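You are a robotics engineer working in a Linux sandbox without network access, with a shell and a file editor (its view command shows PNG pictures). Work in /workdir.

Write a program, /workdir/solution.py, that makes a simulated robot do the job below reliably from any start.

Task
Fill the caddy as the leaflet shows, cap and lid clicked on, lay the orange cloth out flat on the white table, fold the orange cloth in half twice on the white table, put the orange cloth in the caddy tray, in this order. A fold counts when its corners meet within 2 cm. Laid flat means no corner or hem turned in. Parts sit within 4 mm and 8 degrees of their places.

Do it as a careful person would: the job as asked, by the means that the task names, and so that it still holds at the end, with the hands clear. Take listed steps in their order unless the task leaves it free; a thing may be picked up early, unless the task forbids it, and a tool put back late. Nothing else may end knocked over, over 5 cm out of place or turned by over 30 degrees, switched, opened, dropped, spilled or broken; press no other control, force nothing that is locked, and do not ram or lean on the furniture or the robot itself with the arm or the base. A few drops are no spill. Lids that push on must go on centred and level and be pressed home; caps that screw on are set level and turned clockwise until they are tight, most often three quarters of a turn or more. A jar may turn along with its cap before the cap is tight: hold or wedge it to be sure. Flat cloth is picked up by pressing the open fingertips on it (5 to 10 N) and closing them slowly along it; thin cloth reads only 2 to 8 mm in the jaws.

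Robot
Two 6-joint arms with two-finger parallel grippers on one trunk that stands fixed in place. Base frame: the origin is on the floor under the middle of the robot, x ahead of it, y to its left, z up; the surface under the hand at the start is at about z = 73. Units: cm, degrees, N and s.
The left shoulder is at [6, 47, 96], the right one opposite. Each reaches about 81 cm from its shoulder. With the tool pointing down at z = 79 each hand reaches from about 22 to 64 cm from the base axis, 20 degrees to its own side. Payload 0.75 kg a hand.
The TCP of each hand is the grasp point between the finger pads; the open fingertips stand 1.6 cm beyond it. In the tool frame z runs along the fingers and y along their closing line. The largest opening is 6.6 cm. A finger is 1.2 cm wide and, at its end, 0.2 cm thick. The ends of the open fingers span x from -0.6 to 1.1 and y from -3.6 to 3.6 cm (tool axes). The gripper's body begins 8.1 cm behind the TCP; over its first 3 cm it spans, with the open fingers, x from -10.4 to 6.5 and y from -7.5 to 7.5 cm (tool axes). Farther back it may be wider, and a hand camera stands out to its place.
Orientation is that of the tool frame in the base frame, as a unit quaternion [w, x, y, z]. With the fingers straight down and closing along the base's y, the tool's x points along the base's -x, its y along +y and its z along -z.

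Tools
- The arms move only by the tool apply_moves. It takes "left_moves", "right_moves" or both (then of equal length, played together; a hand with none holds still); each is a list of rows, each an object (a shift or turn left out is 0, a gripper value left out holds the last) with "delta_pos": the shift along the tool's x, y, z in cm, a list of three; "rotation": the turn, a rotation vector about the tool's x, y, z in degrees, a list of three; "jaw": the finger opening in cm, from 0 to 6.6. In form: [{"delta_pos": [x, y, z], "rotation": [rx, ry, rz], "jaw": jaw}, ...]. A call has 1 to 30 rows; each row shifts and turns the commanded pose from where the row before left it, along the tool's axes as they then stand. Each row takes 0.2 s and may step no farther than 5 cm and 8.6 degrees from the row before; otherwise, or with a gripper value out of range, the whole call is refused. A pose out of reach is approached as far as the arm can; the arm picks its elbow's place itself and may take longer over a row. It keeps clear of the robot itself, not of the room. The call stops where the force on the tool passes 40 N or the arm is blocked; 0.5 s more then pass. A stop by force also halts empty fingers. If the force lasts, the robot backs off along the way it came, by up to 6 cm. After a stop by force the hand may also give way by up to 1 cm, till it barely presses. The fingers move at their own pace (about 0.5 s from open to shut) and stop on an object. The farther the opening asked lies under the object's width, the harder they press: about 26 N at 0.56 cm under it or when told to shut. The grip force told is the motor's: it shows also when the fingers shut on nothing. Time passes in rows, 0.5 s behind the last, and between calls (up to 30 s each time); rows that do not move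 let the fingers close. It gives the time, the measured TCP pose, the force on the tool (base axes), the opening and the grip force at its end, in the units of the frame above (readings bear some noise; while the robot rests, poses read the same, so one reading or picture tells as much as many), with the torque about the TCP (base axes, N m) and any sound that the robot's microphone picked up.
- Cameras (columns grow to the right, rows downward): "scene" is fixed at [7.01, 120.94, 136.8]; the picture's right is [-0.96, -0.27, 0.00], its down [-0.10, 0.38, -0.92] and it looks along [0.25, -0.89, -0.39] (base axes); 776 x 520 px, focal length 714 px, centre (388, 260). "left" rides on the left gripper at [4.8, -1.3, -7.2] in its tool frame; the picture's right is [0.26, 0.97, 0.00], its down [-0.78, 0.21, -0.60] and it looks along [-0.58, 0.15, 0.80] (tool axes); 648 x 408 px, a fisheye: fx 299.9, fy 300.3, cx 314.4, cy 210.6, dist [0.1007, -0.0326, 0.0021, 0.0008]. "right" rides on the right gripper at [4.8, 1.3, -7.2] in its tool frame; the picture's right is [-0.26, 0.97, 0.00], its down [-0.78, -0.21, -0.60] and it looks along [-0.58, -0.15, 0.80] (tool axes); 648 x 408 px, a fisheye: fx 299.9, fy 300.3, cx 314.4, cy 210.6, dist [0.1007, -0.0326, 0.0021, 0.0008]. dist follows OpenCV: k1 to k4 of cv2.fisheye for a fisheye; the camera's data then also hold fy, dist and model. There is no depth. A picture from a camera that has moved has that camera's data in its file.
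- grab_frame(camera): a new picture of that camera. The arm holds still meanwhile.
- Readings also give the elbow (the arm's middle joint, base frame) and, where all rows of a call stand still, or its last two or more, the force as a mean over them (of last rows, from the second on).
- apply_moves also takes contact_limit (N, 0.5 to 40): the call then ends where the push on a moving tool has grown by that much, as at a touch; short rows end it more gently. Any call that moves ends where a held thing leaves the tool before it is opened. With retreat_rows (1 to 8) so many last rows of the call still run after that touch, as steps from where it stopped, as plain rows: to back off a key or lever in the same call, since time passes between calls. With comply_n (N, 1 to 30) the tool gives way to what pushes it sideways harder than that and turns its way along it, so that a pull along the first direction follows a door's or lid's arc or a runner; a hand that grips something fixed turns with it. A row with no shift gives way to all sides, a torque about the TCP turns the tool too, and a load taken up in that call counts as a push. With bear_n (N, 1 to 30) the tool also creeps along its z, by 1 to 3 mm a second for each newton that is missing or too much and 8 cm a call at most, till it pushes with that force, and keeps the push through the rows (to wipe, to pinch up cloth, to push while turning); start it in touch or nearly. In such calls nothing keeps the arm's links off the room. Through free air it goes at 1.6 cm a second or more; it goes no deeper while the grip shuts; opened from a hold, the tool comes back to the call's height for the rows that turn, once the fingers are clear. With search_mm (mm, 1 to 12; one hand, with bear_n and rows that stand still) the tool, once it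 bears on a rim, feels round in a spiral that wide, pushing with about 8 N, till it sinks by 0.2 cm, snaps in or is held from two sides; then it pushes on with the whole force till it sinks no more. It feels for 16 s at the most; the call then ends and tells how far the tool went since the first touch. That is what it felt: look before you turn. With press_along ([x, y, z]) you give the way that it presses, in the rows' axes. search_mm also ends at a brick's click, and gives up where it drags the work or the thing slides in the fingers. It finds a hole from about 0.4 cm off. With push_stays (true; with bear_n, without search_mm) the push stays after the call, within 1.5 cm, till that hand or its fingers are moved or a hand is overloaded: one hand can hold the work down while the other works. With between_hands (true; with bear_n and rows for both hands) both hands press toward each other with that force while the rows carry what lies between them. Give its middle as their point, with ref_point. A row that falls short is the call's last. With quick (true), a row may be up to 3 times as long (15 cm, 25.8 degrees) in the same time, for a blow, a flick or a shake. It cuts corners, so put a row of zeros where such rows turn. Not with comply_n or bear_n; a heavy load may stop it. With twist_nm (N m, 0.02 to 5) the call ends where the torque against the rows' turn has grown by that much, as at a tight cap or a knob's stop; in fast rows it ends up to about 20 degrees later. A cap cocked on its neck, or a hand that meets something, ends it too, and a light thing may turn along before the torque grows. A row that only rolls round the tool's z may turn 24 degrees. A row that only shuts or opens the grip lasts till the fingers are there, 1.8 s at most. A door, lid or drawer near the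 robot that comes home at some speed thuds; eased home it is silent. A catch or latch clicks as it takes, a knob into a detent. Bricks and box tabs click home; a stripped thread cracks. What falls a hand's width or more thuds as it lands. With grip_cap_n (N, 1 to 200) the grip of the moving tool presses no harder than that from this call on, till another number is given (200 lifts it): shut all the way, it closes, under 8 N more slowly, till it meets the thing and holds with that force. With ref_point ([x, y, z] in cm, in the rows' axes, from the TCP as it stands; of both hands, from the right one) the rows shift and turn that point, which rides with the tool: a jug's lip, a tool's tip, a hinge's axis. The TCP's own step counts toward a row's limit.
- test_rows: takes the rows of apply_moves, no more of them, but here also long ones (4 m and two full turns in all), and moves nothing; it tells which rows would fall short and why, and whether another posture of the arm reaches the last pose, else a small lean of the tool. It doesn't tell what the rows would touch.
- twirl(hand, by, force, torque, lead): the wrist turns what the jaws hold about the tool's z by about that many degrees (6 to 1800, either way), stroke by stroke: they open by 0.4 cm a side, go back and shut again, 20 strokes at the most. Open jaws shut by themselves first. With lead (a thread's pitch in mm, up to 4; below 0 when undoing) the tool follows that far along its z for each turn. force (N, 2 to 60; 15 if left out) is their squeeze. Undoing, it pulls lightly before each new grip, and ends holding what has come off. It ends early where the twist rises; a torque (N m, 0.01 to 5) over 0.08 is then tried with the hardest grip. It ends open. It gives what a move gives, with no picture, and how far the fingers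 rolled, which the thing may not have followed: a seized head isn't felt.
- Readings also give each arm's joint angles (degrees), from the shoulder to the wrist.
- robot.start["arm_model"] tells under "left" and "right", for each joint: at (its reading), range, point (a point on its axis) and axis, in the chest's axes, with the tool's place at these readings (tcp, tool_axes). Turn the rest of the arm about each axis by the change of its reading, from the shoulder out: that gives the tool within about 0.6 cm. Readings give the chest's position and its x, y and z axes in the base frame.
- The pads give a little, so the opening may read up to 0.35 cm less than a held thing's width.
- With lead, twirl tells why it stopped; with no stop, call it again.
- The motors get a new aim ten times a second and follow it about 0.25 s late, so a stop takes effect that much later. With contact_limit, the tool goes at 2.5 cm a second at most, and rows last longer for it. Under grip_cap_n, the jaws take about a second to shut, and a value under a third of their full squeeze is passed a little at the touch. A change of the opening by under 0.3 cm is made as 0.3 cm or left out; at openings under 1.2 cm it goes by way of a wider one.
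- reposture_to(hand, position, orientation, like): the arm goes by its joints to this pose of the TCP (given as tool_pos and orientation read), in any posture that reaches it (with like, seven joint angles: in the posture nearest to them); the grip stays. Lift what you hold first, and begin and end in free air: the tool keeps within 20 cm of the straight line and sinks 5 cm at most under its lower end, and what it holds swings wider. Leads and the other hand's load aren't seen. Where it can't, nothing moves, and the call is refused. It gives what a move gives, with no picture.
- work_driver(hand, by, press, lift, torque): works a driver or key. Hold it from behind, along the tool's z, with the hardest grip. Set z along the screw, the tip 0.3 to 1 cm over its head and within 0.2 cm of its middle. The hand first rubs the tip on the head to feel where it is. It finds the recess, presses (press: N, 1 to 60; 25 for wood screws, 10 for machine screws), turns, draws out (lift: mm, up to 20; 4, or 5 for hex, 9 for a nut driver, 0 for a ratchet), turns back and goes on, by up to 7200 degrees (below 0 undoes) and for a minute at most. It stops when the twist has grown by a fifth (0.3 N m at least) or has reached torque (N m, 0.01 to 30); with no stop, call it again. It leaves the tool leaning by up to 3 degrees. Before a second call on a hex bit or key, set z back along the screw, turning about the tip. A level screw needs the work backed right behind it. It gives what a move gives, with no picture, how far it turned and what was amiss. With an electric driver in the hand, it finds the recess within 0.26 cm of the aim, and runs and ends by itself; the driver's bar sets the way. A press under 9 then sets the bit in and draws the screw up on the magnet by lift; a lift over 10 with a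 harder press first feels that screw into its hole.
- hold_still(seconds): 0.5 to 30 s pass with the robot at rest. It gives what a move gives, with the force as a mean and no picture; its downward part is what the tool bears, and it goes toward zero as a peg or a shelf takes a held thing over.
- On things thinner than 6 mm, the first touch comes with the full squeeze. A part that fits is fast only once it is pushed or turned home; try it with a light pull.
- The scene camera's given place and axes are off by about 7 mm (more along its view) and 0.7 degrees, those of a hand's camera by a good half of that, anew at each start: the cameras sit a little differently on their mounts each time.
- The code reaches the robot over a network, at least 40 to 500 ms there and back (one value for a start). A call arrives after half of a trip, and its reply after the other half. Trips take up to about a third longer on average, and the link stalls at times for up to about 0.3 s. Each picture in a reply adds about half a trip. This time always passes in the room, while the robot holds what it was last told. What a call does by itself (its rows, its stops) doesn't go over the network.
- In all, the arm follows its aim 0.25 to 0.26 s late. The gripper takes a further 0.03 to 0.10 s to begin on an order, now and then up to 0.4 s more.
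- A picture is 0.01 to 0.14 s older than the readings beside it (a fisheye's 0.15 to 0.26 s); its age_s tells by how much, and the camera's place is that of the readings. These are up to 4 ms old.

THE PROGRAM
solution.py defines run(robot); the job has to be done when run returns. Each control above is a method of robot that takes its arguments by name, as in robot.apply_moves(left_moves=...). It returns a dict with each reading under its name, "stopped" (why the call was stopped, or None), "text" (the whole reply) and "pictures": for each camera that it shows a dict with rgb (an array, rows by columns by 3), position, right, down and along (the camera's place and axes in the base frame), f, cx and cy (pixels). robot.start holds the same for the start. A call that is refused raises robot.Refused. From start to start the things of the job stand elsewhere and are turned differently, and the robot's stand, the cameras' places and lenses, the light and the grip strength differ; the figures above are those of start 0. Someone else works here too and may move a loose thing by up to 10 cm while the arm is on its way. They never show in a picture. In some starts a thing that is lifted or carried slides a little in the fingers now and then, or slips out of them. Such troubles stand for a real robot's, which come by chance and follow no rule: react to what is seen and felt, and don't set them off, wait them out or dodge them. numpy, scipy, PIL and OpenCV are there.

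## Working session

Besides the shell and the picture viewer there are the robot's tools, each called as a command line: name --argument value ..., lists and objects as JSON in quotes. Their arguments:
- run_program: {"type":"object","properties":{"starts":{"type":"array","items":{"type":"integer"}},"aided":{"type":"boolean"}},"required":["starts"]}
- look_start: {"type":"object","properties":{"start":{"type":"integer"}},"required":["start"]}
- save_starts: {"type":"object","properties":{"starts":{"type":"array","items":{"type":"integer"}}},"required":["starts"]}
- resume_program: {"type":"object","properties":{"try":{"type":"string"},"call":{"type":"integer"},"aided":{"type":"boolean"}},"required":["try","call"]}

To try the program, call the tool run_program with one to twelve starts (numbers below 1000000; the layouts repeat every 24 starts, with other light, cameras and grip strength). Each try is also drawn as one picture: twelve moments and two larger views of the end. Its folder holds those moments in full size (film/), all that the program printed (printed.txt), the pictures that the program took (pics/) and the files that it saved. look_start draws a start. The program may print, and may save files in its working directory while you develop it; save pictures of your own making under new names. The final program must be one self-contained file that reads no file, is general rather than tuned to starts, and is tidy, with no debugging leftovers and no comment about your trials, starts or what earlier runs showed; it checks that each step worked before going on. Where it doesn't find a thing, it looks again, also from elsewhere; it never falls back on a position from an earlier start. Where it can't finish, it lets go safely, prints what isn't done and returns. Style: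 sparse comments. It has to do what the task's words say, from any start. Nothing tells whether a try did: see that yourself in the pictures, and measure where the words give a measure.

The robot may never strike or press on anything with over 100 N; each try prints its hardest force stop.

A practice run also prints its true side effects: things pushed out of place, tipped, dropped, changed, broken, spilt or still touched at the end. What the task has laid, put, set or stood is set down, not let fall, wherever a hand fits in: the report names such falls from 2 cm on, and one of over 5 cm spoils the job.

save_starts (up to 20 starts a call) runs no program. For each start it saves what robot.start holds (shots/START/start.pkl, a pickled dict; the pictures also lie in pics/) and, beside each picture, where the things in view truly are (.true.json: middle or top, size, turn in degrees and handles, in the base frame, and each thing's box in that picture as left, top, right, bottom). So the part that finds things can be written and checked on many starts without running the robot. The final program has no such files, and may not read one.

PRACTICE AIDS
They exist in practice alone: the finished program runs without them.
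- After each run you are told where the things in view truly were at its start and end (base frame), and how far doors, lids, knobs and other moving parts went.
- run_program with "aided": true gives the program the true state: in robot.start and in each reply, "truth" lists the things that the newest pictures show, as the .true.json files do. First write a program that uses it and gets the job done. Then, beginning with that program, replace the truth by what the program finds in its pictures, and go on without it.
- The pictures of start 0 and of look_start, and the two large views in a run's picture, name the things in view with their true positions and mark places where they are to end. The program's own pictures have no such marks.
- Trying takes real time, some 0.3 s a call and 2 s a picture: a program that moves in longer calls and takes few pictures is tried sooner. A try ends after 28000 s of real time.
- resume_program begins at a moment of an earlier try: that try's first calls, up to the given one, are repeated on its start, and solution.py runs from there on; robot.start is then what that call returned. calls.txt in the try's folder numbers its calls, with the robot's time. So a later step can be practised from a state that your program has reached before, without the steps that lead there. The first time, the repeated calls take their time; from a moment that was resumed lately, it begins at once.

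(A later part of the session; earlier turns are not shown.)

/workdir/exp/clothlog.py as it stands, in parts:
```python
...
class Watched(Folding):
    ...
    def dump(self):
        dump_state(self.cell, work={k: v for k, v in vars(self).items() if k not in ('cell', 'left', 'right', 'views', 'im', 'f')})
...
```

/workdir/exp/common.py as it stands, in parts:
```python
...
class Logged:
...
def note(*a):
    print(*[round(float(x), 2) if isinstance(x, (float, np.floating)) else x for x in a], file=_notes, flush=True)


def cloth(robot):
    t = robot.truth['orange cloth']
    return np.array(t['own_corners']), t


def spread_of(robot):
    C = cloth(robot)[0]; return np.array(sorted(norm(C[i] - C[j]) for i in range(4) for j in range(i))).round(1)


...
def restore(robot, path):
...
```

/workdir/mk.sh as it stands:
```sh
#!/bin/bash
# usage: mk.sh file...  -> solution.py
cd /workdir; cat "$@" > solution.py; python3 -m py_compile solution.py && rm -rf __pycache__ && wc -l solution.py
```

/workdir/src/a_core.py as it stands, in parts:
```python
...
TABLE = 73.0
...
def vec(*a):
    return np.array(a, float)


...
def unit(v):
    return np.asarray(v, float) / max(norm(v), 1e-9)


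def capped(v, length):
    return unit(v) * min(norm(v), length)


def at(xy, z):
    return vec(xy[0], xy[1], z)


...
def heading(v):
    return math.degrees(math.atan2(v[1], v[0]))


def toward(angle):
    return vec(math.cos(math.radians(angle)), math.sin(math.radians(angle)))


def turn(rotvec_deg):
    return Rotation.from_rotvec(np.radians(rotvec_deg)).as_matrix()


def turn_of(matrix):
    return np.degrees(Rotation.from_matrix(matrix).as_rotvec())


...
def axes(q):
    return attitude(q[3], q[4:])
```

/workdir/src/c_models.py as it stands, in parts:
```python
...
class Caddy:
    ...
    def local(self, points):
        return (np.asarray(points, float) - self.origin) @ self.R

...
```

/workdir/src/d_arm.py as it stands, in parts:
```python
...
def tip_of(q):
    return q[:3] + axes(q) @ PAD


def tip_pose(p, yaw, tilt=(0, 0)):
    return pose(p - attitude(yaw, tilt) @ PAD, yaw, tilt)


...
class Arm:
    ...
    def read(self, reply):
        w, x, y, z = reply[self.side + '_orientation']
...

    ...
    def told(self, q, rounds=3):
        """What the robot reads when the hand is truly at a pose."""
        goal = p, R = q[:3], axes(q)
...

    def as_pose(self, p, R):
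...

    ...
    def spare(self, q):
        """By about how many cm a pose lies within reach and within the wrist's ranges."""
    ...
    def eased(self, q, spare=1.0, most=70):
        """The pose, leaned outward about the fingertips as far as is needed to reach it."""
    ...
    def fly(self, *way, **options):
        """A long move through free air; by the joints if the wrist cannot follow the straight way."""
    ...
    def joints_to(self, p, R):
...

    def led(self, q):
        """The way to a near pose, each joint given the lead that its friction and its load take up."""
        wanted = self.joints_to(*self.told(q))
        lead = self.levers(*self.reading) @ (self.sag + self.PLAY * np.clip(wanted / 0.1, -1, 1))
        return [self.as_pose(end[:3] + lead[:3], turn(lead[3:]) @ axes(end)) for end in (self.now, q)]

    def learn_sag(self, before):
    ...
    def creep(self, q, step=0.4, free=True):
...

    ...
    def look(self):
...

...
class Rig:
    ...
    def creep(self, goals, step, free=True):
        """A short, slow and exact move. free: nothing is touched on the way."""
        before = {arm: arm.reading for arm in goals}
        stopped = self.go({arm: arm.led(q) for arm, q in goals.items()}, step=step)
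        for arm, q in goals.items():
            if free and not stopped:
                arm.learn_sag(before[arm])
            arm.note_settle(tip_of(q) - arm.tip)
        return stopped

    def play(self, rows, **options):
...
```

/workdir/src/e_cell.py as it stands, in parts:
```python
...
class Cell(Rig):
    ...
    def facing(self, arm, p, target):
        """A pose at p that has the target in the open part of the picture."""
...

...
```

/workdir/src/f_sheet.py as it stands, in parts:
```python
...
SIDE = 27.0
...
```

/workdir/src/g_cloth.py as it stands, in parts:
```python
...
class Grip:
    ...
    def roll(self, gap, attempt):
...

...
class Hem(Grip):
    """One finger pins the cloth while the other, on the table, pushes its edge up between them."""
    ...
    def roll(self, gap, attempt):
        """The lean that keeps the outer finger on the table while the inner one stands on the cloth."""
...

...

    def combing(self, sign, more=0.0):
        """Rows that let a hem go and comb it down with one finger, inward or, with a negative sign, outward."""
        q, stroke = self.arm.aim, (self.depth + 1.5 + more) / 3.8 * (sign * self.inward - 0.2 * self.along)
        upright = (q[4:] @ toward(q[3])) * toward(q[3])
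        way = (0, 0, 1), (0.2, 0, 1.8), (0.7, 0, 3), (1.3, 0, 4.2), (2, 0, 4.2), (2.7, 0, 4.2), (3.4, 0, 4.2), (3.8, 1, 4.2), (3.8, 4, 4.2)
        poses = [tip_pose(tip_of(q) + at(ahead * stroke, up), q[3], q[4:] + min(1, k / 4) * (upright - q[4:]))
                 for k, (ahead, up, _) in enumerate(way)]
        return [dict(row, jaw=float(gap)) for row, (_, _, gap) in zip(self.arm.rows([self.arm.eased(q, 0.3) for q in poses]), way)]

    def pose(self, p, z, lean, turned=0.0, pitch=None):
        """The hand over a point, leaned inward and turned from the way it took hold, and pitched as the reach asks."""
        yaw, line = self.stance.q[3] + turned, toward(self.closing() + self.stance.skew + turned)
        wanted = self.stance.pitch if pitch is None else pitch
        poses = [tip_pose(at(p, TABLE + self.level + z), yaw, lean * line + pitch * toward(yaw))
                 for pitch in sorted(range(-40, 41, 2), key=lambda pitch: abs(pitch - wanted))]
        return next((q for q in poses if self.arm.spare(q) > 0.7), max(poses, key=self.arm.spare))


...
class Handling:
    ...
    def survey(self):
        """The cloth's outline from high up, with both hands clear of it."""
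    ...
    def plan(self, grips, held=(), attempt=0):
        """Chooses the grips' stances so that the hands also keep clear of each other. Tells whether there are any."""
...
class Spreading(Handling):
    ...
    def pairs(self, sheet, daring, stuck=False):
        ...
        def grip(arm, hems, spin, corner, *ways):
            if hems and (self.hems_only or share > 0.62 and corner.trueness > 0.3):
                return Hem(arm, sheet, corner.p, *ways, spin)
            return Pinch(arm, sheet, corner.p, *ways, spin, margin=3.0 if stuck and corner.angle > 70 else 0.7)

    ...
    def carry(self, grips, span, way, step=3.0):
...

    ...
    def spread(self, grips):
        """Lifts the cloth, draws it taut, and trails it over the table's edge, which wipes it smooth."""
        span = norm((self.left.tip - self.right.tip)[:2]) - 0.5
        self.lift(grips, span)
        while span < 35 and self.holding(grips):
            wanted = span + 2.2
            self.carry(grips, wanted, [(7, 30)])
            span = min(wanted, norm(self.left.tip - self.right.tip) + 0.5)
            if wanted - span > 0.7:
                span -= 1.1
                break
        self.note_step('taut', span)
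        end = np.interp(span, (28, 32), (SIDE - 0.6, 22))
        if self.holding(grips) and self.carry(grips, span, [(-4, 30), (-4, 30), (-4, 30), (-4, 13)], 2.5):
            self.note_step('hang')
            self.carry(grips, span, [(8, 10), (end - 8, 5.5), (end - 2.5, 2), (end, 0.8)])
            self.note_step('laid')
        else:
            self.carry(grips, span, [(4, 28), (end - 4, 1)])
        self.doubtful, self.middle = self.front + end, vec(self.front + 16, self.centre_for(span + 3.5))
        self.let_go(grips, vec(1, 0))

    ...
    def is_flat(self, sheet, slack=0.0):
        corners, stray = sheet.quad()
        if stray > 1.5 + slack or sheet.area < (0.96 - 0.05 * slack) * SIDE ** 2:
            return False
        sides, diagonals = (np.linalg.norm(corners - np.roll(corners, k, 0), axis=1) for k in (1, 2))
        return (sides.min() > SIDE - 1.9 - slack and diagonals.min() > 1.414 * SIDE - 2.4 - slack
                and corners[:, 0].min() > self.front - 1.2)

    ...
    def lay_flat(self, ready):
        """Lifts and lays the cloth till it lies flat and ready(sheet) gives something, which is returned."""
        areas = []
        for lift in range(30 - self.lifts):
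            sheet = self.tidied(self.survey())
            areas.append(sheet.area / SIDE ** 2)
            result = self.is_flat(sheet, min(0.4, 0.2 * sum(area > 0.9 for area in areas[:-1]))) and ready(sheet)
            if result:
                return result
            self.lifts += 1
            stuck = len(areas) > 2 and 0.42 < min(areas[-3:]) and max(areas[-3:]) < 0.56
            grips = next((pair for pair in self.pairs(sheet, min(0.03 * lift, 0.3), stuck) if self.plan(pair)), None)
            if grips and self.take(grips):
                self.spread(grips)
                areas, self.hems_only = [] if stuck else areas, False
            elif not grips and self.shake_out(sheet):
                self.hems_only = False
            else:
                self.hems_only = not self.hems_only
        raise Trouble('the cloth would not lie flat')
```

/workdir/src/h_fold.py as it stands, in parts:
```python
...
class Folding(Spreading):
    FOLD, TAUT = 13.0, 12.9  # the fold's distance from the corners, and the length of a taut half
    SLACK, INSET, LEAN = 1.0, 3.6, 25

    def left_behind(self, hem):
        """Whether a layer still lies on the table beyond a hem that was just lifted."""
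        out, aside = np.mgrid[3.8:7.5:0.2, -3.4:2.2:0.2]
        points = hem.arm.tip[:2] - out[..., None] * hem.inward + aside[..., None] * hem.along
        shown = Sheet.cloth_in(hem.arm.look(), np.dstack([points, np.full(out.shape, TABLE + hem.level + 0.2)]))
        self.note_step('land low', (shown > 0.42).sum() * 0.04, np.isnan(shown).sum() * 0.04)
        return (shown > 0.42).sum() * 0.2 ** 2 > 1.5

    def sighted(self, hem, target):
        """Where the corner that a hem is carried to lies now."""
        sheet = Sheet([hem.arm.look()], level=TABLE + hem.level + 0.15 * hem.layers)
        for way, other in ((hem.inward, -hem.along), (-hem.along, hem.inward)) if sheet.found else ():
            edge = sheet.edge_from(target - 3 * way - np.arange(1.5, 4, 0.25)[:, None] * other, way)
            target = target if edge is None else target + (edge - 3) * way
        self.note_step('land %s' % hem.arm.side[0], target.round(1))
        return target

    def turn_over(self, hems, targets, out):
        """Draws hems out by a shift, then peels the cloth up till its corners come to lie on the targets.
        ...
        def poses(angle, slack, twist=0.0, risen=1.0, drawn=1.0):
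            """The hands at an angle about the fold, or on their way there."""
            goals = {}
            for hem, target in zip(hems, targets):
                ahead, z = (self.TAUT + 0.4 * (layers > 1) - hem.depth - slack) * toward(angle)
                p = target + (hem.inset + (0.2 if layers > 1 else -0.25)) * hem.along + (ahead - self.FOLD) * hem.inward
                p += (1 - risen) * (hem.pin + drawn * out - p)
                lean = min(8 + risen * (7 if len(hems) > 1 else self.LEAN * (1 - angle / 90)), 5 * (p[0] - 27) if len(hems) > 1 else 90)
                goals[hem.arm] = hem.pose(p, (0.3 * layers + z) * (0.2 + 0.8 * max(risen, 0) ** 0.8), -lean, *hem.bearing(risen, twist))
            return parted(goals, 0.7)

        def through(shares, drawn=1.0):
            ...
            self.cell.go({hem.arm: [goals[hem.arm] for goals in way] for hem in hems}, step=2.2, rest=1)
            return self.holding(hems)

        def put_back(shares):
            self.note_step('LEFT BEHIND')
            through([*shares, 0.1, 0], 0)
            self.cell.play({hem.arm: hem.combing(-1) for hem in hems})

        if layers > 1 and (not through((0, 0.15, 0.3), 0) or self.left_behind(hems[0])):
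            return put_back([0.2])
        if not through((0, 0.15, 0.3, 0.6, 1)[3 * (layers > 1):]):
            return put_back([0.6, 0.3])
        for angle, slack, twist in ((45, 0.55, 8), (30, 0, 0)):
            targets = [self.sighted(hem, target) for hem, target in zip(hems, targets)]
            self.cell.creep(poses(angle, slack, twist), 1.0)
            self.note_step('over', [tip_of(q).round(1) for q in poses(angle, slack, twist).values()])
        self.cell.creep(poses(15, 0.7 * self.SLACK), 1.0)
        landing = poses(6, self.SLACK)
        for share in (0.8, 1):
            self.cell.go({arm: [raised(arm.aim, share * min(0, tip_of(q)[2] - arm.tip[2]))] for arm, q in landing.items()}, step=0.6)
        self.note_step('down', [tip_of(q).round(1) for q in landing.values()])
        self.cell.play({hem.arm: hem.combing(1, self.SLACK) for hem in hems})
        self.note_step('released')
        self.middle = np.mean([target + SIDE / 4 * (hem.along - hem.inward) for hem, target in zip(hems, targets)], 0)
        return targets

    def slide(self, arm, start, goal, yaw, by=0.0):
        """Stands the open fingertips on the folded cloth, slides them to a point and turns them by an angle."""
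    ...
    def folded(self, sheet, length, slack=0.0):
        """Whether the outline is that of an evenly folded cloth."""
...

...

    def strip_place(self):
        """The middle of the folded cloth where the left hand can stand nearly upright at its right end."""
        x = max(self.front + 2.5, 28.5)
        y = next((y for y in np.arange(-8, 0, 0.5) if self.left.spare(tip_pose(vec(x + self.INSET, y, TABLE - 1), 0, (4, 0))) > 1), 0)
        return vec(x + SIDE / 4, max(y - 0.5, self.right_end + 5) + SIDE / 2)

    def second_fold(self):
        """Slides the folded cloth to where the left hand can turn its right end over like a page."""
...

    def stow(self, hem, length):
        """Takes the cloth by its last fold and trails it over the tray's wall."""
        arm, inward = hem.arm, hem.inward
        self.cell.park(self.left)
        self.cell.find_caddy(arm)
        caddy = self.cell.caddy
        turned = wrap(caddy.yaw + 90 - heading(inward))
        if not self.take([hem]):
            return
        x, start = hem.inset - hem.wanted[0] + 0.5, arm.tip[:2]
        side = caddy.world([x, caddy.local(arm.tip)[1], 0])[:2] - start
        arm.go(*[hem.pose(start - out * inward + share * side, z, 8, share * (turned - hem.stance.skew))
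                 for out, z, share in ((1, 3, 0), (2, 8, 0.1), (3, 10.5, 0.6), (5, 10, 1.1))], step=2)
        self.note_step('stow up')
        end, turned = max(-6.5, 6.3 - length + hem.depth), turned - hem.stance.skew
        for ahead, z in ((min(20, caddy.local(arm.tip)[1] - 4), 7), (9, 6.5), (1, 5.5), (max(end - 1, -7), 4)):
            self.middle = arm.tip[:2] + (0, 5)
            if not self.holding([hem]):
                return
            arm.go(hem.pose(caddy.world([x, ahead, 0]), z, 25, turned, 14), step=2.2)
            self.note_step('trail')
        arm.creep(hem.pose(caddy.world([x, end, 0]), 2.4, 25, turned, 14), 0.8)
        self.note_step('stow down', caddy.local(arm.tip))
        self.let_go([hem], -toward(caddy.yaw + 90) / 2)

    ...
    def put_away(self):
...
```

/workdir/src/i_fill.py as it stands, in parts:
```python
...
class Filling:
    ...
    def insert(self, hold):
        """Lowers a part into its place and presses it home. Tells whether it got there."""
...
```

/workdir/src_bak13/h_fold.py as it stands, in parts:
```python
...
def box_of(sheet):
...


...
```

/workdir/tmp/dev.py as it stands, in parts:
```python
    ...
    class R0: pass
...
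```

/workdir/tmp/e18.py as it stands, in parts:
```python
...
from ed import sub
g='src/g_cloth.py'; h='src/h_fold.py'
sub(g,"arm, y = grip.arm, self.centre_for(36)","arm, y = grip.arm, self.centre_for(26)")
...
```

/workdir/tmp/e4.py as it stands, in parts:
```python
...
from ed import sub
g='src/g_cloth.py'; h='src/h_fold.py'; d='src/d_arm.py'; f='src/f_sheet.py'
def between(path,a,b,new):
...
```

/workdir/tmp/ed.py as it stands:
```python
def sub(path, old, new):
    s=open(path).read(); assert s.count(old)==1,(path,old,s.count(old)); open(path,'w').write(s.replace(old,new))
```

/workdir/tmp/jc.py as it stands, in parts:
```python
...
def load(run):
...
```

```bash
cd /workdir && cat > tmp/e19.py <<'EOF'
import sys; sys.path.insert(0,'tmp')
from ed import sub
g='src/g_cloth.py'; h='src/h_fold.py'; d='src/d_arm.py'
sub(d,'''    def led(self, q):
        """The way to a near pose, each joint given the lead that its friction and its load take up."""
        wanted = self.joints_to(*self.told(q))
        lead = self.levers(*self.reading) @ (self.sag + self.PLAY * np.clip(wanted / 0.1, -1, 1))
        return [self.as_pose(end[:3] + lead[:3], turn(lead[3:]) @ axes(end)) for end in (self.now, q)]
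''','''    def led(self, start, goal):
        """A short way's ends, each joint given the lead that its friction and its load take up."""
        (p0, R0), (p, R) = self.told(start), self.told(goal)
        levers = self.levers(p0, R0)
        wanted = np.linalg.solve(levers, np.r_[p - p0, turn_of(R @ R0.T)])
        lead = levers @ (self.sag + self.PLAY * np.clip(wanted / 0.1, -1, 1))
        return [self.as_pose(end[:3] + lead[:3], turn(lead[3:]) @ axes(end)) for end in (start, goal)]

    def tracing(self, poses, gaps):
        """Rows that follow poses exactly, with an opening for each."""
        poses = [self.eased(q, 0.3) for q in poses]
        rows = self.rows([self.led(start, goal)[1] for start, goal in zip([self.now] + poses, poses)])
        return [dict(row, jaw=float(gap)) for row, gap in zip(rows, gaps)]
''')
sub(d,"{arm: arm.led(q) for arm, q in goals.items()}","{arm: arm.led(arm.now, q) for arm, q in goals.items()}")
a=open(g).read(); i=a.index("    def combing("); j=a.index("    def pose(self, p, z, lean")
a=a[:i]+'''    def combing(self, sign, more=0.0):
        """Rows that let a hem go and comb it down with the rear finger, inward or, with a negative sign, outward."""
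        q, way = self.arm.now, sign * self.inward
        stroke, last = (self.depth + 1.5 + more) * (way - 0.2 * self.along), (q[4:] @ toward(q[3])) * toward(q[3]) + 10 * way
        shares, gaps = (0, 0.05, 0.15, 0.3, 0.45, 0.6, 0.75, 0.9, 1, 1, 1), (1, 1.5, 2.2, 3) + (4,) * 7
        heights = TABLE + self.level + 0.2 * self.layers + vec(1.1, 1.1, 1.0, 0.9, 0.9, 0.9, 0.9, 0.9, 0.9, 2, 5)
        return self.arm.tracing([tip_pose(at(tip_of(q)[:2] + share * stroke, z), q[3], q[4:] + min(1, k / 4) * (last - q[4:]))
                                 for k, (share, z) in enumerate(zip(shares, heights))], gaps)

    def drawing_off(self, more):
        """Rows that part the leaning fingers and draw them off the hem, level with the table."""
        q, length = self.arm.now, self.depth + 1.5 + more
        way = [(0, 0.1), (0, 0.2)] + [(ahead, 0.3) for ahead in np.linspace(0.5, length, 7)] + [(length + 1, 2), (length + 1, 5)]
        return self.arm.tracing([q + np.r_[ahead * self.inward, up, 0, 0, 0] for ahead, up in way], [1.3] * len(way))

'''+a[j:]
open(g,'w').write(a)
sub(h,"lean = min(8 + risen * (7 if len(hems) > 1 else self.LEAN * (1 - angle / 90)), 5 * (p[0] - 27) if len(hems) > 1 else 90)",
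 "lean = 8 + risen * np.interp(angle, (30, 45, 80), self.LEAN) if layers > 1 else min(8 + 7 * risen, 5 * (p[0] - 27))")
sub(h,"SLACK, INSET, LEAN = 1.0, 3.6, 25","SLACK, INSET, LEAN, DRAW = 1.0, 5.5, (40, 35, 10), True")
sub(h,"""            targets = [self.sighted(hem, target) for hem, target in zip(hems, targets)]
""","""            if layers == 1 or twist:
                targets = [self.sighted(hem, target) for hem, target in zip(hems, targets)]
""")
sub(h,"self.cell.play({hem.arm: hem.combing(1, self.SLACK) for hem in hems})","self.cell.play({hem.arm: hem.drawing_off(self.SLACK) if layers > 1 and self.DRAW else hem.combing(1, self.SLACK) for hem in hems})")
EOF
python tmp/e19.py
cat > exp/n1.py <<'EOF'

import json
def variant():
    L = json.load(open('/workdir/tmp/variants.json')); v = L.pop(0); json.dump(L, open('/workdir/tmp/variants.json', 'w')); return v


class Seen(Watched):
    def note_step(self, label, *a):
        c = self.cell
        if label == 'land low':
            c.right.fly(c.facing(c.right, vec(50, -16, 90), vec(36, 10, 76)), jaw=6.6)
        if label.split()[0] in ('land', 'over', 'down', 'released'): c.right.look()
        super().note_step(label, *a)
    def groom(self, arm, corner, inward, layers, rounds, smooth=0.6):
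        return super().groom(arm, corner, inward, layers, min(rounds, self.ROUNDS) if layers > 2 else 0, smooth)


def run(robot):
    robot = Logged(robot)
    import traceback
    try:
        V = variant(); note('VARIANT', V)
        c, st = restore(robot, '/workdir/runs/042_start110/state250.pkl')
        for a in c.arms: a.read(robot.start) if a.side + '_tool_pos' in robot.start else None
        w = Seen(c); vars(w).update(st['work']); w.ROUNDS = 0; vars(w).update(V); w.CAP = 1e9; w.k = 0; w.im = np.zeros((9, 9, 3), np.uint8); w.f = lambda p: (0, 0)
        w.PICS = (); w.folding = 1
        w.slide(c.left, w.middle, w.strip_place() + (0, 1), -80, 135)
        ok = w.second_fold(); note('RESULT', ok)
        if V.get('STOW'): note('STOW', w.put_away())
        note('END', c.caddy.local(cloth(robot)[0]).ravel(), spread_of(robot), round(time.time() - robot.t0))
    except Exception:
        note(traceback.format_exc())
EOF
echo '[{"INSET":5.5}]' > tmp/variants.json
./mk.sh src/[a-i]_*.py exp/common.py exp/clothlog.py exp/n1.py && python tmp/mock.py 0 2>&1 | tail -22 | cut -c1-220
```

```text
2372 solution.py
      NEAR fold2 98 left [ 35.  19.  76.   1.   0. -48.] turn_over second_fold
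      NEAR fold2 98 left [ 35.  20.  76.   1.   0. -48.] turn_over second_fold
      NEAR fold2 98 left [ 35.  21.  76.   1.   0. -48.] turn_over second_fold
      NEAR fold2 98 left [ 35.  22.  76.   1.   0. -48.] turn_over second_fold
      NEAR fold2 98 left [ 35.  23.  76.   1.   0. -48.] turn_over second_fold
      NEAR fold2 98 left [ 35.  24.  76.   1.   0. -48.] turn_over second_fold
      NEAR fold2 98 left [ 35.  25.  76.   1.   0. -48.] turn_over second_fold
      NEAR fold2 98 left [ 35.  26.  76.   1.   0. -48.] turn_over second_fold
      NEAR fold2 98 left [ 35.  27.  78.   1.   0. -48.] turn_over second_fold
      NEAR fold2 99 left [ 35.  27.  81.   1.   0. -48.] go go
    True ['Hl y0 s0 p0', 'Hl y0 s0 p0']
    slide [35.  2.] 0 0
    True ['Hr y0 s0 p0']
    {'': [6.1, 9.0, 1.2, 9.0], 'survey': [0.8, 9.0, 17.9, 9.0], 'fold1': [0.8, 1.1, 21.5, 1.3], 'slide': [1.2, 4.6, 12.5, 9.0], 'fold2': [1.3, -2.0, 48.3, 9.0], 'stow': [0.2, 2.4, 28.7, 9.0]} 1108 4
tray 50.3 -30 y 1.0
   flat True True ['Hl y-89 s0 p28', 'Hr y80 s-10 p24']
    slide [39.16 11.49] 0 0
      NEAR fold2 98 left [ 39.  28.  76.   1.   1. -48.] turn_over second_fold
    True ['Hl y0 s0 p0', 'Hl y0 s0 p0']
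    slide [39.3  2. ] 0 0
    True ['Hr y0 s0 p0']
    {'': [6.1, 9.0, 1.2, 9.0], 'survey': [2.2, 9.0, 7.0, 9.0], 'fold1': [0.9, 2.6, 29.1, 1.3], 'slide': [0.2, 9.0, 12.6, 9.0], 'fold2': [1.1, -1.6, 48.2, 9.0], 'stow': [-0.1, 1.9, 28.7, 9.0]} 1108 4
```

resume_program --try "042_start110" --call 250 --aided true

```text
start 110: the program ran to its end; ended at 718 s after 159 calls; force stops 0; side effects: none; picture: runs/057_start110/film.png
truly, at the start (base frame, cm): screen spray middle [31.9, -19.6, 77.8], turned -31.0 degrees; dust brush middle [31.0, -25.7, 79.1], turned -80.0 degrees; putty tin middle [28.5, -33.4, 74.8], turned 37.0 degrees; spray cap middle [34.3, -1.8, 74.5], turned -115.0 degrees; putty lid middle [29.2, -9.1, 73.6], turned 106.0 degrees; orange cloth middle [47.6, -1.9, 74.8], its own corners [[37.0, 0.9, 73.5], [41.5, -3.6, 73.1], [55.2, -8.8, 73.1], [48.1, 4.7, 74.6]], 24% lying open; white table top [56.8, 28.0, 73.0], turned -90.0 degrees; caddy tray top [45.3, -25.0, 73.6], turned -90.0 degrees; brush stand middle [31.0, -25.7, 74.2], turned -80.0 degrees; cleaning caddy middle [48.2, -25.0, 74.8], turned -90.0 degrees
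truly, at the end (base frame, cm): screen spray middle [57.5, -18.7, 78.4], turned -114.0 degrees; dust brush middle [57.7, -24.7, 79.1], turned -85.0 degrees; putty tin middle [57.7, -30.5, 75.4], turned -64.0 degrees; spray cap middle [57.5, -18.7, 82.3], turned -118.0 degrees; putty lid middle [57.7, -30.5, 77.1], turned 47.0 degrees; orange cloth middle [36.4, 18.3, 73.5], its own corners [[31.7, 23.5, 73.1], [33.2, 28.7, 74.1], [33.1, 28.1, 74.0], [31.0, 22.8, 73.1]], 30% lying open; white table top [56.8, 28.0, 73.0], turned -90.0 degrees; caddy tray top [45.3, -24.8, 73.6], turned -90.0 degrees; brush stand middle [31.1, -25.8, 74.2], turned -80.0 degrees; green t-shirt middle [50.2, 49.1, 76.5], its own corners (two of the hem, then the upper outer ends) [[52.6, 43.1, 73.1], [47.9, 48.2, 73.1], [51.2, 59.9, 73.1], [54.1, 51.6, 73.1]], the middle of its top edge [52.4, 50.7, 80.7], 17% lying open; cleaning caddy middle [48.2, -24.8, 74.8], turned -90.0 degrees
```

```bash
cd /workdir; cut -c1-200 runs/057_start110/notes.txt
```

```text
VARIANT {'INSET': 5.5}
254    slide0 [38.6  1.6 73. ] [-80.2   2.3 -12.6] | 
256    slide1 [35.6  8.8 73.1] [55.6  8.4  7.7] | 
ROOM 24.7 -15.18 45.0
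263 SURVEY 1 area 0.51 open 0.50 [31.8 22.6 73.2 21.4 -2.  72.  21.7 -3.  72.1 31.  22.3 73.2] [ 0.9  1.  26.2 26.7 27.  27.5]  t 89
263    box 27.85 x 13.86 fill 0.959 | 
267    slide0 [32.4  7.3 73.1] [-23.4  11.9  -4.9] | 
269    slide1 [36.2  7.4 73.1] [23.  12.1  2.7] | 
272 SURVEY 2 area 0.51 open 0.50 [30.7 22.6 73.2 23.4 -2.3 73.3 23.7 -3.2 73.5 30.  22.2 73.3] [ 0.8  1.  25.4 25.9 26.2 26.7]  t 152
272    box 28.39 x 13.74 fill 0.962 | 
276    slide0 [33.4  7.9 73.1] [-19.   11.4  -4. ] | 
278    slide1 [36.4  7.5 73.1] [18.3 12.4  2.3] | 
281 SURVEY 3 area 0.51 open 0.50 [31.8 22.4 73.2 23.8 -2.5 73.3 24.1 -3.4 73.5 31.  22.1 73.3] [ 0.9  1.  25.6 26.2 26.4 26.9]  t 214
281    box 28.30 x 13.59 fill 0.973 | 
284    landed l 0 [23.5 -3.8] True creased 0.84 | [31.8 22.4 73.2] [23.8 -2.5 73.3] [24.1 -3.4 73.5] [31.  22.1 73.3]
291    chew L [29.8 -3.3 72.8] 0.84 | 
292   Hem l 0 corner [23.6 -3.1] off [ 0.5  2.  -0.2] yaw -15 skew 0 pitch 0 op 5.35 depth 3.09 inset 6.01 level -0.25 margin 1.0 GAP 0.67
296    land low 7.96 1.92 L [31.1  2.2 76.3] 0.28 | [31.6 21.7 73.2] [27.5  3.6 80.7] [28.4 -0.5 78.3] [30.8 21.3 73.3]
296    LEFT BEHIND L [31.1  2.2 76.3] 0.28 | 
298    FOLD2 False | 
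304 SURVEY 4 area 0.5 open 0.49 [31.6 21.6 73.2 23.6 -3.8 73.3 24.3 -4.7 73.2 30.8 21.3 73.3] [ 0.9  1.1 26.1 26.6 26.8 27.3]  t 381
304    box 27.94 x 13.78 fill 0.956 | 
307    landed l 0 [23.4 -5. ] True creased 0.56 | [31.6 21.6 73.2] [23.6 -3.8 73.3] [24.3 -4.7 73.2] [30.8 21.3 73.3]
314   Hem l 0 corner [23.5 -4.5] off [ 0.4  0.7 -0.2] yaw -15 skew 0 pitch 0 op 4.55 depth 4.2 inset 5.7 level -0.23 margin 0.65 GAP 0.28
318    land low 10.16 2.12 L [30.8  1.6 75.1] 0.26 | [31.4 20.9 73.2] [25.6  1.3 78.1] [28.6 -2.4 76.3] [30.6 20.5 73.3]
318    LEFT BEHIND L [30.8  1.6 75.1] 0.26 | 
320    FOLD2 False | 
326 SURVEY 5 area 0.5 open 0.50 [30.9 19.5 73.2 22.4 -6.  72.3 23.  -7.  72.5 30.1 19.1 73.3] [ 0.9  1.2 26.3 26.9 27.1 27.7]  t 513
326    box 28.07 x 13.74 fill 0.945 | 
330    slide0 [32.7  4.3 73. ] [-21.3  11.8  -4.9] | 
332    slide1 [36.1  8.5 73.2] [20.4 12.8  1.6] | 
335 SURVEY 6 area 0.51 open 0.50 [32.  24.1 73.2 23.2 -1.4 73.  23.6 -2.3 73.3 31.2 23.7 73.2] [ 0.9  1.  26.3 27.  27.1 27.7]  t 575
335    box 28.06 x 13.73 fill 0.959 | 
339    slide0 [33.6  9.2 73. ] [-21.2  11.8  -4.6] | 
341    slide1 [36.7  7.2 73.1] [21.8 12.8  3.4] | 
344 SURVEY 7 area 0.48 open 0.47 [29.9 20.9 73.1 23.5 -3.  73.2 24.1 -3.8 73.2 29.1 20.3 73.2] [ 1.   1.  24.  24.6 24.7 25.4]  t 636
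344    box 27.49 x 14.14 fill 0.894 | 
347    landed l 0 [22.9 -4.4] True creased 0.72 | [29.9 20.9 73.1] [23.5 -3.  73.2] [24.1 -3.8 73.2] [29.1 20.3 73.2]
354    chew L [29.1 -3.7 72.8] 0.44 | 
355   Hem l 0 corner [23.1 -3.9] off [ 0.2  0.8 -0.2] yaw -13 skew 0 pitch 0 op 2.9 depth 3.02 inset 5.6 level -0.22 margin 0.6 GAP 0.43
359    land low 4.2 1.96 L [30.   1.4 76.5] 0.42 | [30.  21.  73.2] [25.4  0.5 76.7] [26.9 -0.7 78.4] [29.3 20.4 73.3]
359    LEFT BEHIND L [30.   1.4 76.5] 0.42 | 
361    FOLD2 False | 
367 SURVEY 8 area 0.49 open 0.49 [30.2 21.  73.2 23.  -4.4 72.7 23.5 -4.9 73.  29.4 20.5 73.3] [ 0.8  0.9 25.7 26.1 26.4 26.8]  t 783
367    box 28.17 x 13.77 fill 0.927 | 
371    slide0 [33.   6.6 73. ] [-19.3  11.1  -4.2] | 
373    slide1 [36.4  8.  73.2] [18.9 12.5  1.4] | 
376 SURVEY 9 area 0.5 open 0.50 [31.7 23.1 73.1 24.  -2.5 73.2 24.4 -2.9 73.3 30.9 22.5 73.3] [ 0.6  1.  25.9 26.2 26.7 27. ]  t 837
376    box 28.11 x 13.76 fill 0.947 | 
379    landed l 0 [23.7 -3.2] True creased 0.0 | [31.7 23.1 73.1] [24.  -2.5 73.2] [24.4 -2.9 73.3] [30.9 22.5 73.3]
386    chew L [29.7 -2.3 72.8] 0.85 | 
387   Hem l 0 corner [23.7 -2.9] off [ 0.5  1.7 -0.1] yaw -15 skew 0 pitch 0 op 4.7 depth 3.66 inset 5.46 level -0.21 margin 1.05 GAP 0.32
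391    land low 0.8 1.92 L [30.7  2.7 76.3] 0.32 | [31.5 22.3 73.1] [26.4  2.1 77.4] [27.7  1.4 77.9] [30.7 21.8 73.3]
394    land l [30.5 22. ] L [33.3 11.  81. ] 0.32 | [31.6 22.6 73.1] [29.6  9.  83. ] [30.3  8.9 82.5] [30.8 22.1 73.2]
396    over [array([34.3, 14.2, 79.8])] L [34.4 13.5 81.1] 0.31 | 
398    over [array([34.8, 16. , 78.2])] L [34.9 15.6 78.5] 0.31 | 
402    down [array([34.9, 16.3, 74.3])] L [35.3 15.8 74.3] 0.31 | 
404    released L [37.4 22.4 79.6] 1.31 | 
404    FOLD2 True L [37.4 22.4 79.6] 1.31 | 
407    landed l 0 [30.5 22. ] False creased 0.0 | [31.7 23.5 73.1] [33.2 28.7 74.1] [33.1 28.1 74. ] [31.  22.8 73.1]
409    landed l 0 [43.6 18.5] False creased 0.0 | [31.7 23.5 73.1] [33.2 28.7 74.1] [33.1 28.1 74. ] [31.  22.8 73.1]
RESULT True
END [-13.07  48.78  -0.03 -11.45  53.94   0.99 -11.56  53.34   0.89 -13.79  48.1   -0.03] [0.6 1.  4.9 5.5 5.8 6.4] 1085
```

```bash
cd /workdir && python tmp/mr.py 4 0.72 - 057_start110:292-296,314-318,355-359,387-409
```

```text
(no output)
```

View /workdir/tmp/m.png

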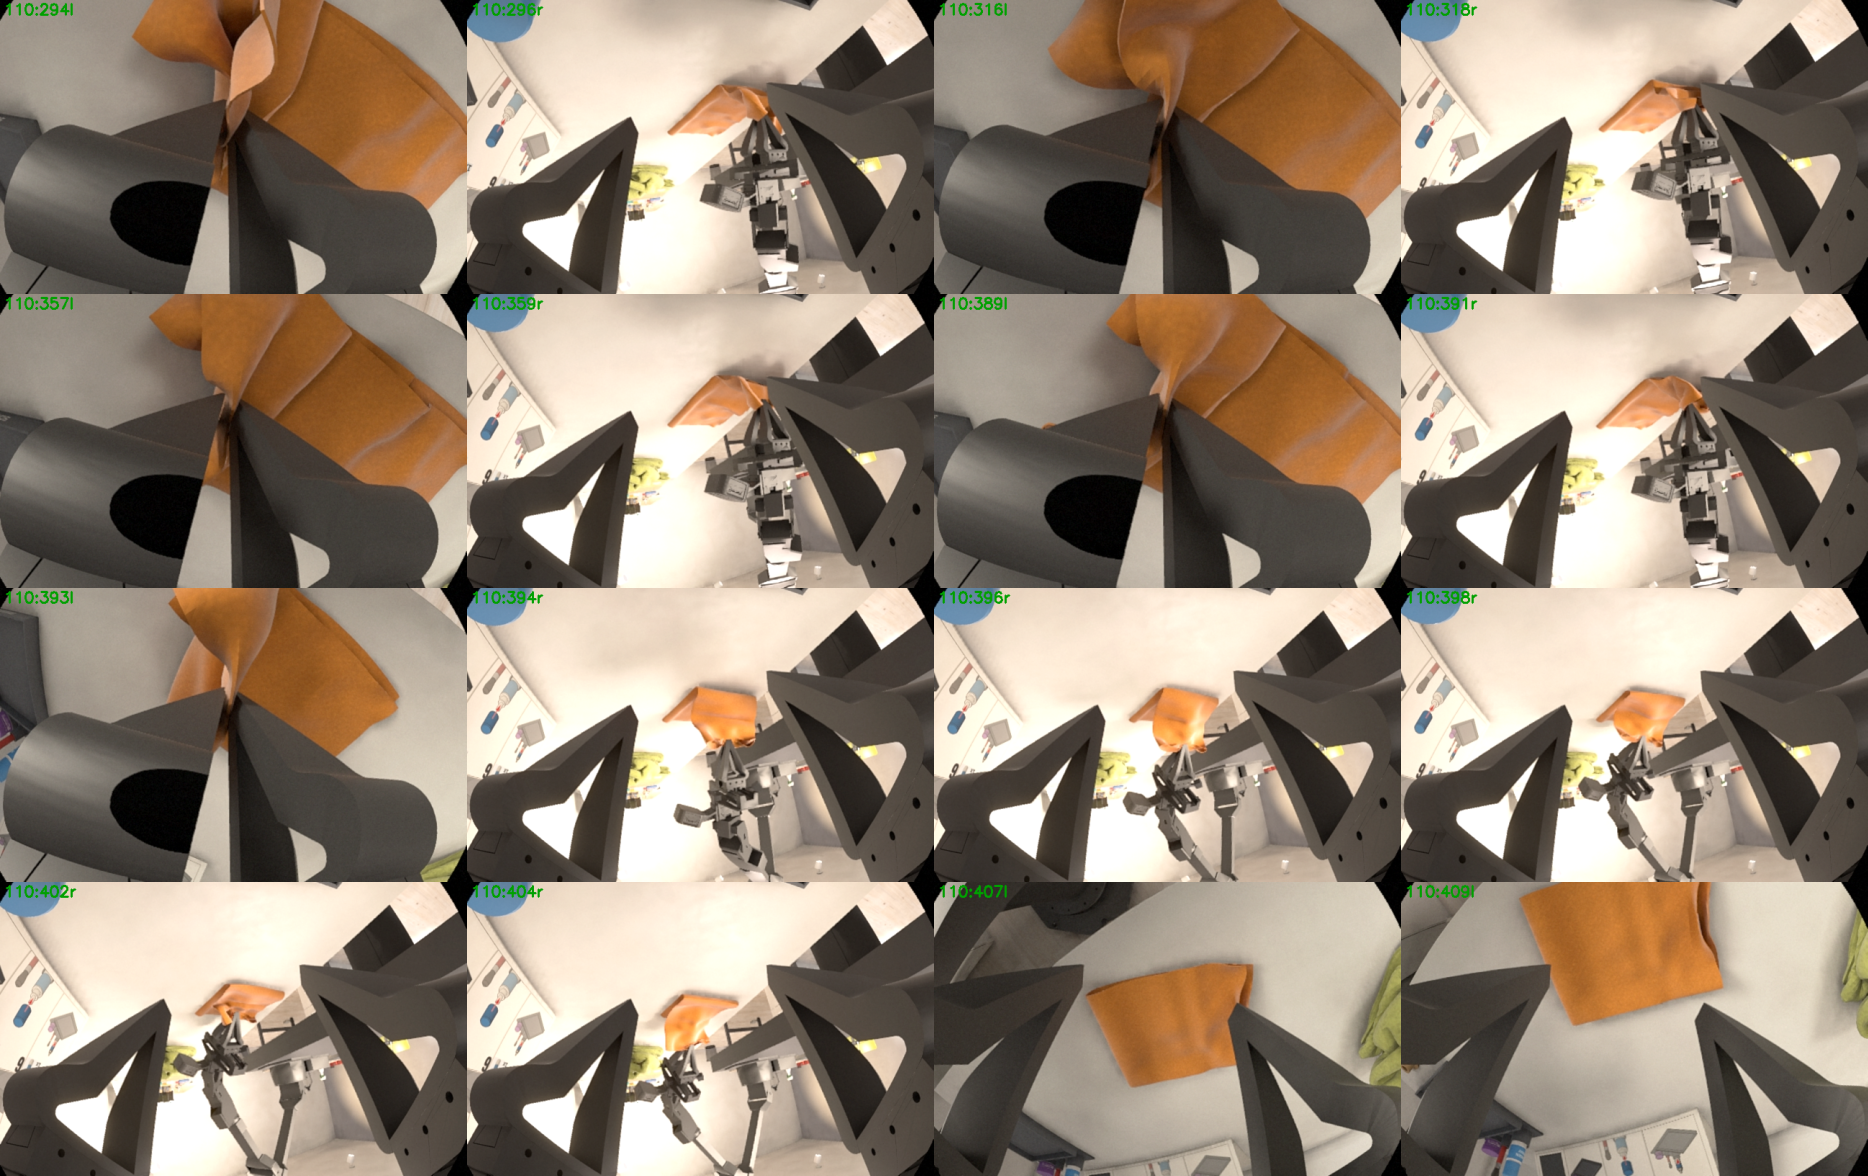

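```bash
cd /workdir && cat > tmp/e20.py <<'EOF'
import sys; sys.path.insert(0,'tmp')
from ed import sub
g='src/g_cloth.py'; h='src/h_fold.py'; d='src/d_arm.py'
def between(path, start, end, new):
    a=open(path).read(); i=a.index(start); j=a.index(end, i); open(path,'w').write(a[:i]+new+a[j:])
between(g,"    def drawing_off(","    def pose(self, p, z, lean",'''    def drawing_off(self, more):
        """Rows that lift the upper one of the leaning fingers and draw the lower one out from under the hem."""
        q, length = self.arm.now, self.depth + 0.5 + more
        upward = axes(q)[:, 1] * np.sign(axes(q)[2, 1])
        way = [(0, 0, gap) for gap in (1.2, 2.4, 3.6, 3.6)] + [(ahead, 0, 3.6) for ahead in np.linspace(0.6, length, 6)]
        way += [(length + 0.5, up, 3.6) for up in (2, 5)]
        return self.arm.tracing([q + np.r_[at(ahead * self.inward, up) + gap / 2 * upward, 0, 0, 0] for ahead, up, gap in way],
                                [gap for _, _, gap in way])

''')
between(h,"    def left_behind(","    def sighted(","")
sub(h,"""        if layers > 1 and (not through((0, 0.15, 0.3), 0) or self.left_behind(hems[0])):
            return put_back([0.2])
        if not through((0, 0.15, 0.3, 0.6, 1)[3 * (layers > 1):]):
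""","""        if not through((0, 0.15, 0.3, 0.6, 1)):
""")
sub(h,"""        self.cell.creep(poses(15, 0.7 * self.SLACK), 1.0)
        landing = poses(6, self.SLACK)
""","""        slack = self.SLACK / layers
        self.cell.creep(poses(15, 0.7 * slack), 1.0)
        landing = poses(6, slack)
""")
sub(h,"hem.drawing_off(self.SLACK) if layers > 1 and self.DRAW else hem.combing(1, self.SLACK)","hem.drawing_off(slack) if layers > 1 else hem.combing(1, slack)")
sub(h,"SLACK, INSET, LEAN, DRAW = 1.0, 5.5, (40, 35, 10), True","SLACK, INSET, LEAN = 1.0, 5.5, (40, 35, 10)")
between(h,"    def strip_place(","    def stow(",'''    def way_to_place(self, corner, target):
        """The shift that brings the folded cloth's right end to where the left hand can stand nearly upright on it."""
        x = max(self.front + 2.5, 28.5) + max(0, corner[0] - target[0] - 1)
        y = next((y for y in np.arange(-8, 0, 0.5) if self.left.spare(tip_pose(vec(x + self.INSET, y, TABLE - 1), 0, (4, 0))) > 1), 0)
        return vec(x, max(y - 0.5, self.right_end + 5)) - corner

    def second_fold(self):
        """Slides the folded cloth to where the left hand can turn its right end over like a page."""
        depths, slides = [3.5, 4.2, 3.2], 0
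        while depths and slides < 4:
            sheet = self.survey()
            corner, target, spine, _ = box_of(sheet)
            inward, shift = unit(target - corner), self.way_to_place(corner, target)
            if not self.folded(sheet, SIDE, 0.6 * bool(slides)) or inward[1] < 0.9:
                return False
            hem = Hem(self.left, sheet, corner, unit(spine - corner), inward, layers=2)
            hem.facing = heading(hem.along)
            if (min(corner[0], target[0]) > self.front + 0.5 and np.abs(shift).max() < 4
                    and self.plan([hem]) and abs(hem.stance.pitch) + abs(hem.stance.skew) <= 12 + 4 * slides):
                short = min(1.5, self.groom(self.left, corner, unit(inward + hem.along), 2, 1, 1.0))
                hem.wanted = self.INSET, depths.pop(0) + 0.4 * short
                corners = self.turn_over([hem], [target], vec(0, 0))
                self.note_step('FOLD2', bool(corners))
                if corners:
                    return all(self.groom(self.left, corners[0] + ahead * hem.along, unit(side * hem.along - inward), 4, 2, smooth) < 2.6
                               for ahead, side, smooth in ((0, 1, 1.0), (SIDE / 2, -1, 1.7)))
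            else:
                self.slide(self.left, sheet.middle, sheet.middle + shift + capped(shift, 1.0), 0)
                slides, self.doubtful = slides + 1, None
        return False

''')
sub(g,"(self.hems_only or share > 0.62 and corner.trueness > 0.3)","(self.hems_only or share > (0.62 if corner.trueness > 0.3 else 0.86))")
sub(g,"""            self.carry(grips, span, [(8, 10), (end - 8, 5.5), (end - 2.5, 2), (end, 0.8)])
""","""            if self.carry(grips, span, [(8, 10), (end - 8, 5.5), (end - 2.5, 2)]):
                span += 1.5
            self.carry(grips, span, [(end, 0.8)], 1.5)
""")
sub(g,"""        return (sides.min() > SIDE - 1.9 - slack and diagonals.min() > 1.414 * SIDE - 2.4 - slack
""","""        return (sides.min() > SIDE - 1.9 - slack and (sides + np.roll(sides, 2)).min() > 2 * SIDE - 3.4 - slack
                and diagonals.min() > 1.414 * SIDE - 2.4 - slack
""")
sub(g,"min(0.4, 0.2 * sum(area > 0.9 for area in areas[:-1]))","min(1.3, 0.3 + 0.5 * sum(area > 0.9 for area in areas[:-1]))")
EOF
python tmp/e20.py
python - <<'EOF'
import sys; sys.path.insert(0,'/workdir/tmp')
from ed import sub
sub('/workdir/exp/n1.py',"w.strip_place() + (0, 1), -80, 135)","vec(38.5, 9.5), -80, 135)")
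sub('/workdir/exp/n1.py',"""        if label == 'land low':
            c.right.fly(c.facing(c.right, vec(50, -16, 90), vec(36, 10, 76)), jaw=6.6)
        if label.split()[0] in ('land', 'over', 'down', 'released'): c.right.look()
""","""        if label.split()[0] in ('down', 'released'): c.left.look()
""")
sub('/workdir/exp/n1.py',"        super().note_step(label, *a)","        super().note_step('land ' + label if label in ('down', 'released') else label, *a)")
EOF
echo '[{"INSET":5.5,"ROUNDS":1,"STOW":1}]' > tmp/variants.json
./mk.sh src/[a-i]_*.py exp/common.py exp/clothlog.py exp/n1.py && python tmp/mock.py 0 2>&1 | grep -v NEAR | tail -22 | cut -c1-220
```

```text
2366 solution.py
tray 45.3 -20 y 9.5
   flat True True ['Hl y-89 s0 p0', 'Hr y80 s-10 p28']
    True ['Hl y0 s0 p0']
    slide [35.  2.] 0 0
    True ['Hr y0 s0 p0']
    {'': [6.1, 9.0, 1.2, 9.0], 'survey': [1.1, 9.0, 7.0, 9.0], 'fold1': [0.0, 1.0, 29.1, 1.4], 'slide': [1.2, 2.2, 48.4, 9.0], 'stow': [0.2, 2.9, 28.7, 9.0]} 869 4
tray 45.3 -40 y 1.0
   flat True True ['Hl y-89 s0 p4', 'Hr y90 s0 p20']
    slide [35.37  9.46] 0 0
    True ['Hl y0 s0 p0']
    slide [35.  2.] 0 0
    True ['Hr y0 s0 p0']
    {'': [6.1, 9.0, 1.2, 9.0], 'survey': [0.8, 9.0, 17.9, 9.0], 'fold1': [0.8, 1.1, 21.5, 1.3], 'slide': [1.2, 4.6, 12.5, 9.0], 'fold2': [1.4, -2.0, 48.3, 9.0], 'stow': [0.2, 2.4, 28.7, 9.0]} 952 4
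tray 50.3 -30 y 1.0
   flat True True ['Hl y-89 s0 p28', 'Hr y80 s-10 p24']
    slide [39.  11.5] 0 0
    True ['Hl y0 s0 p0']
    slide [39.3  2. ] 0 0
    True ['Hr y0 s0 p0']
    {'': [6.1, 9.0, 1.2, 9.0], 'survey': [2.2, 9.0, 7.0, 9.0], 'fold1': [0.9, 2.6, 29.1, 1.3], 'slide': [0.3, 9.0, 12.6, 9.0], 'fold2': [1.2, 0.9, 48.2, 9.0], 'stow': [-0.1, 1.9, 28.7, 9.0]} 952 4
```

resume_program --try "042_start110" --call 250 --aided true

```text
start 110: the program ran to its end; ended at 465 s after 14 calls; force stops 0; side effects: none; picture: runs/058_start110/film.png
truly, at the start (base frame, cm): screen spray middle [31.9, -19.6, 77.8], turned -31.0 degrees; dust brush middle [31.0, -25.7, 79.1], turned -80.0 degrees; putty tin middle [28.5, -33.4, 74.8], turned 37.0 degrees; spray cap middle [34.3, -1.8, 74.5], turned -115.0 degrees; putty lid middle [29.2, -9.1, 73.6], turned 106.0 degrees; orange cloth middle [47.6, -1.9, 74.8], its own corners [[37.0, 0.9, 73.5], [41.5, -3.6, 73.1], [55.2, -8.8, 73.1], [48.1, 4.7, 74.6]], 24% lying open; white table top [56.8, 28.0, 73.0], turned -90.0 degrees; caddy tray top [45.3, -25.0, 73.6], turned -90.0 degrees; brush stand middle [31.0, -25.7, 74.2], turned -80.0 degrees; cleaning caddy middle [48.2, -25.0, 74.8], turned -90.0 degrees
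truly, at the end (base frame, cm): screen spray middle [57.5, -18.7, 78.4], turned -114.0 degrees; dust brush middle [57.7, -24.7, 79.1], turned -85.0 degrees; putty tin middle [57.7, -30.5, 75.4], turned -64.0 degrees; spray cap middle [57.5, -18.7, 82.3], turned -118.0 degrees; putty lid middle [57.7, -30.5, 77.1], turned 47.0 degrees; orange cloth middle [34.7, 8.1, 73.2], its own corners [[36.6, 23.1, 73.2], [22.8, 0.1, 73.1], [23.0, -1.0, 73.4], [35.7, 22.9, 73.2]], 50% lying open; white table top [56.8, 28.0, 73.0], turned -90.0 degrees; caddy tray top [45.3, -24.8, 73.6], turned -90.0 degrees; brush stand middle [31.1, -25.8, 74.2], turned -80.0 degrees; cleaning caddy middle [48.2, -24.8, 74.8], turned -90.0 degrees
```

```bash
cd /workdir && python - <<'EOF'
import sys; sys.path.insert(0,'/workdir/tmp')
from ed import sub
sub('/workdir/exp/n1.py',"vec(38.5, 9.5), -80, 135)","vec(35.75, 7.5), -75, 118)")
EOF
echo '[{"INSET":5.5,"ROUNDS":1,"STOW":1}]' > tmp/variants.json
./mk.sh src/[a-i]_*.py exp/common.py exp/clothlog.py exp/n1.py; cut -c1-160 runs/058_start110/notes.txt
```

```text
2366 solution.py
VARIANT {'INSET': 5.5, 'ROUNDS': 1, 'STOW': 1}
254    slide0 [38.6  1.6 73. ] [-80.2   2.3 -12.6] | 
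256    slide1 [38.7  9.4 73.1] [55.7  8.8  7.7] | 
ROOM 24.7 -15.18 45.0
262 SURVEY 1 area 0.51 open 0.50 [36.6 23.1 73.2 22.8  0.1 73.1 23.  -1.  73.4 35.7 22.9 73.2] [ 0.9  1.2 26.2 26.8 27.1 27.7]  t 74
262    box 27.98 x 13.88 fill 0.960 | 
RESULT False
264 SURVEY 2 area 0.51 open 0.50 [36.6 23.1 73.2 22.8  0.1 73.1 23.  -1.  73.4 35.7 22.9 73.2] [ 0.9  1.2 26.2 26.8 27.1 27.7]  t 78
264    box 27.95 x 13.85 fill 0.960 | 
STOW False
END [ -8.18  48.26   0.03 -22.52  25.59  -0.1  -22.34  24.49   0.2   -9.09  48.09   0.04] [ 0.9  1.2 26.2 26.8 27.1 27.7] 78
```

resume_program --try "042_start110" --call 250 --aided true

```text
start 110: the program ran to its end; ended at 485 s after 24 calls; force stops 0; side effects: none; picture: runs/059_start110/film.png
truly, at the start (base frame, cm): screen spray middle [31.9, -19.6, 77.8], turned -31.0 degrees; dust brush middle [31.0, -25.7, 79.1], turned -80.0 degrees; putty tin middle [28.5, -33.4, 74.8], turned 37.0 degrees; spray cap middle [34.3, -1.8, 74.5], turned -115.0 degrees; putty lid middle [29.2, -9.1, 73.6], turned 106.0 degrees; orange cloth middle [47.6, -1.9, 74.8], its own corners [[37.0, 0.9, 73.5], [41.5, -3.6, 73.1], [55.2, -8.8, 73.1], [48.1, 4.7, 74.6]], 24% lying open; white table top [56.8, 28.0, 73.0], turned -90.0 degrees; caddy tray top [45.3, -25.0, 73.6], turned -90.0 degrees; brush stand middle [31.0, -25.7, 74.2], turned -80.0 degrees; cleaning caddy middle [48.2, -25.0, 74.8], turned -90.0 degrees
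truly, at the end (base frame, cm): screen spray middle [57.5, -18.7, 78.4], turned -114.0 degrees; dust brush middle [57.7, -24.7, 79.1], turned -85.0 degrees; putty tin middle [57.7, -30.5, 75.4], turned -64.0 degrees; spray cap middle [57.5, -18.7, 82.3], turned -118.0 degrees; putty lid middle [57.7, -30.5, 77.1], turned 47.0 degrees; orange cloth middle [37.8, 7.3, 73.2], its own corners [[39.2, 22.3, 73.2], [26.0, -1.0, 73.3], [26.2, -1.9, 73.5], [38.3, 22.2, 73.3]], 51% lying open; white table top [56.8, 28.0, 73.0], turned -90.0 degrees; caddy tray top [45.3, -24.8, 73.6], turned -90.0 degrees; brush stand middle [31.1, -25.8, 74.2], turned -80.0 degrees; cleaning caddy middle [48.2, -24.8, 74.8], turned -90.0 degrees
```

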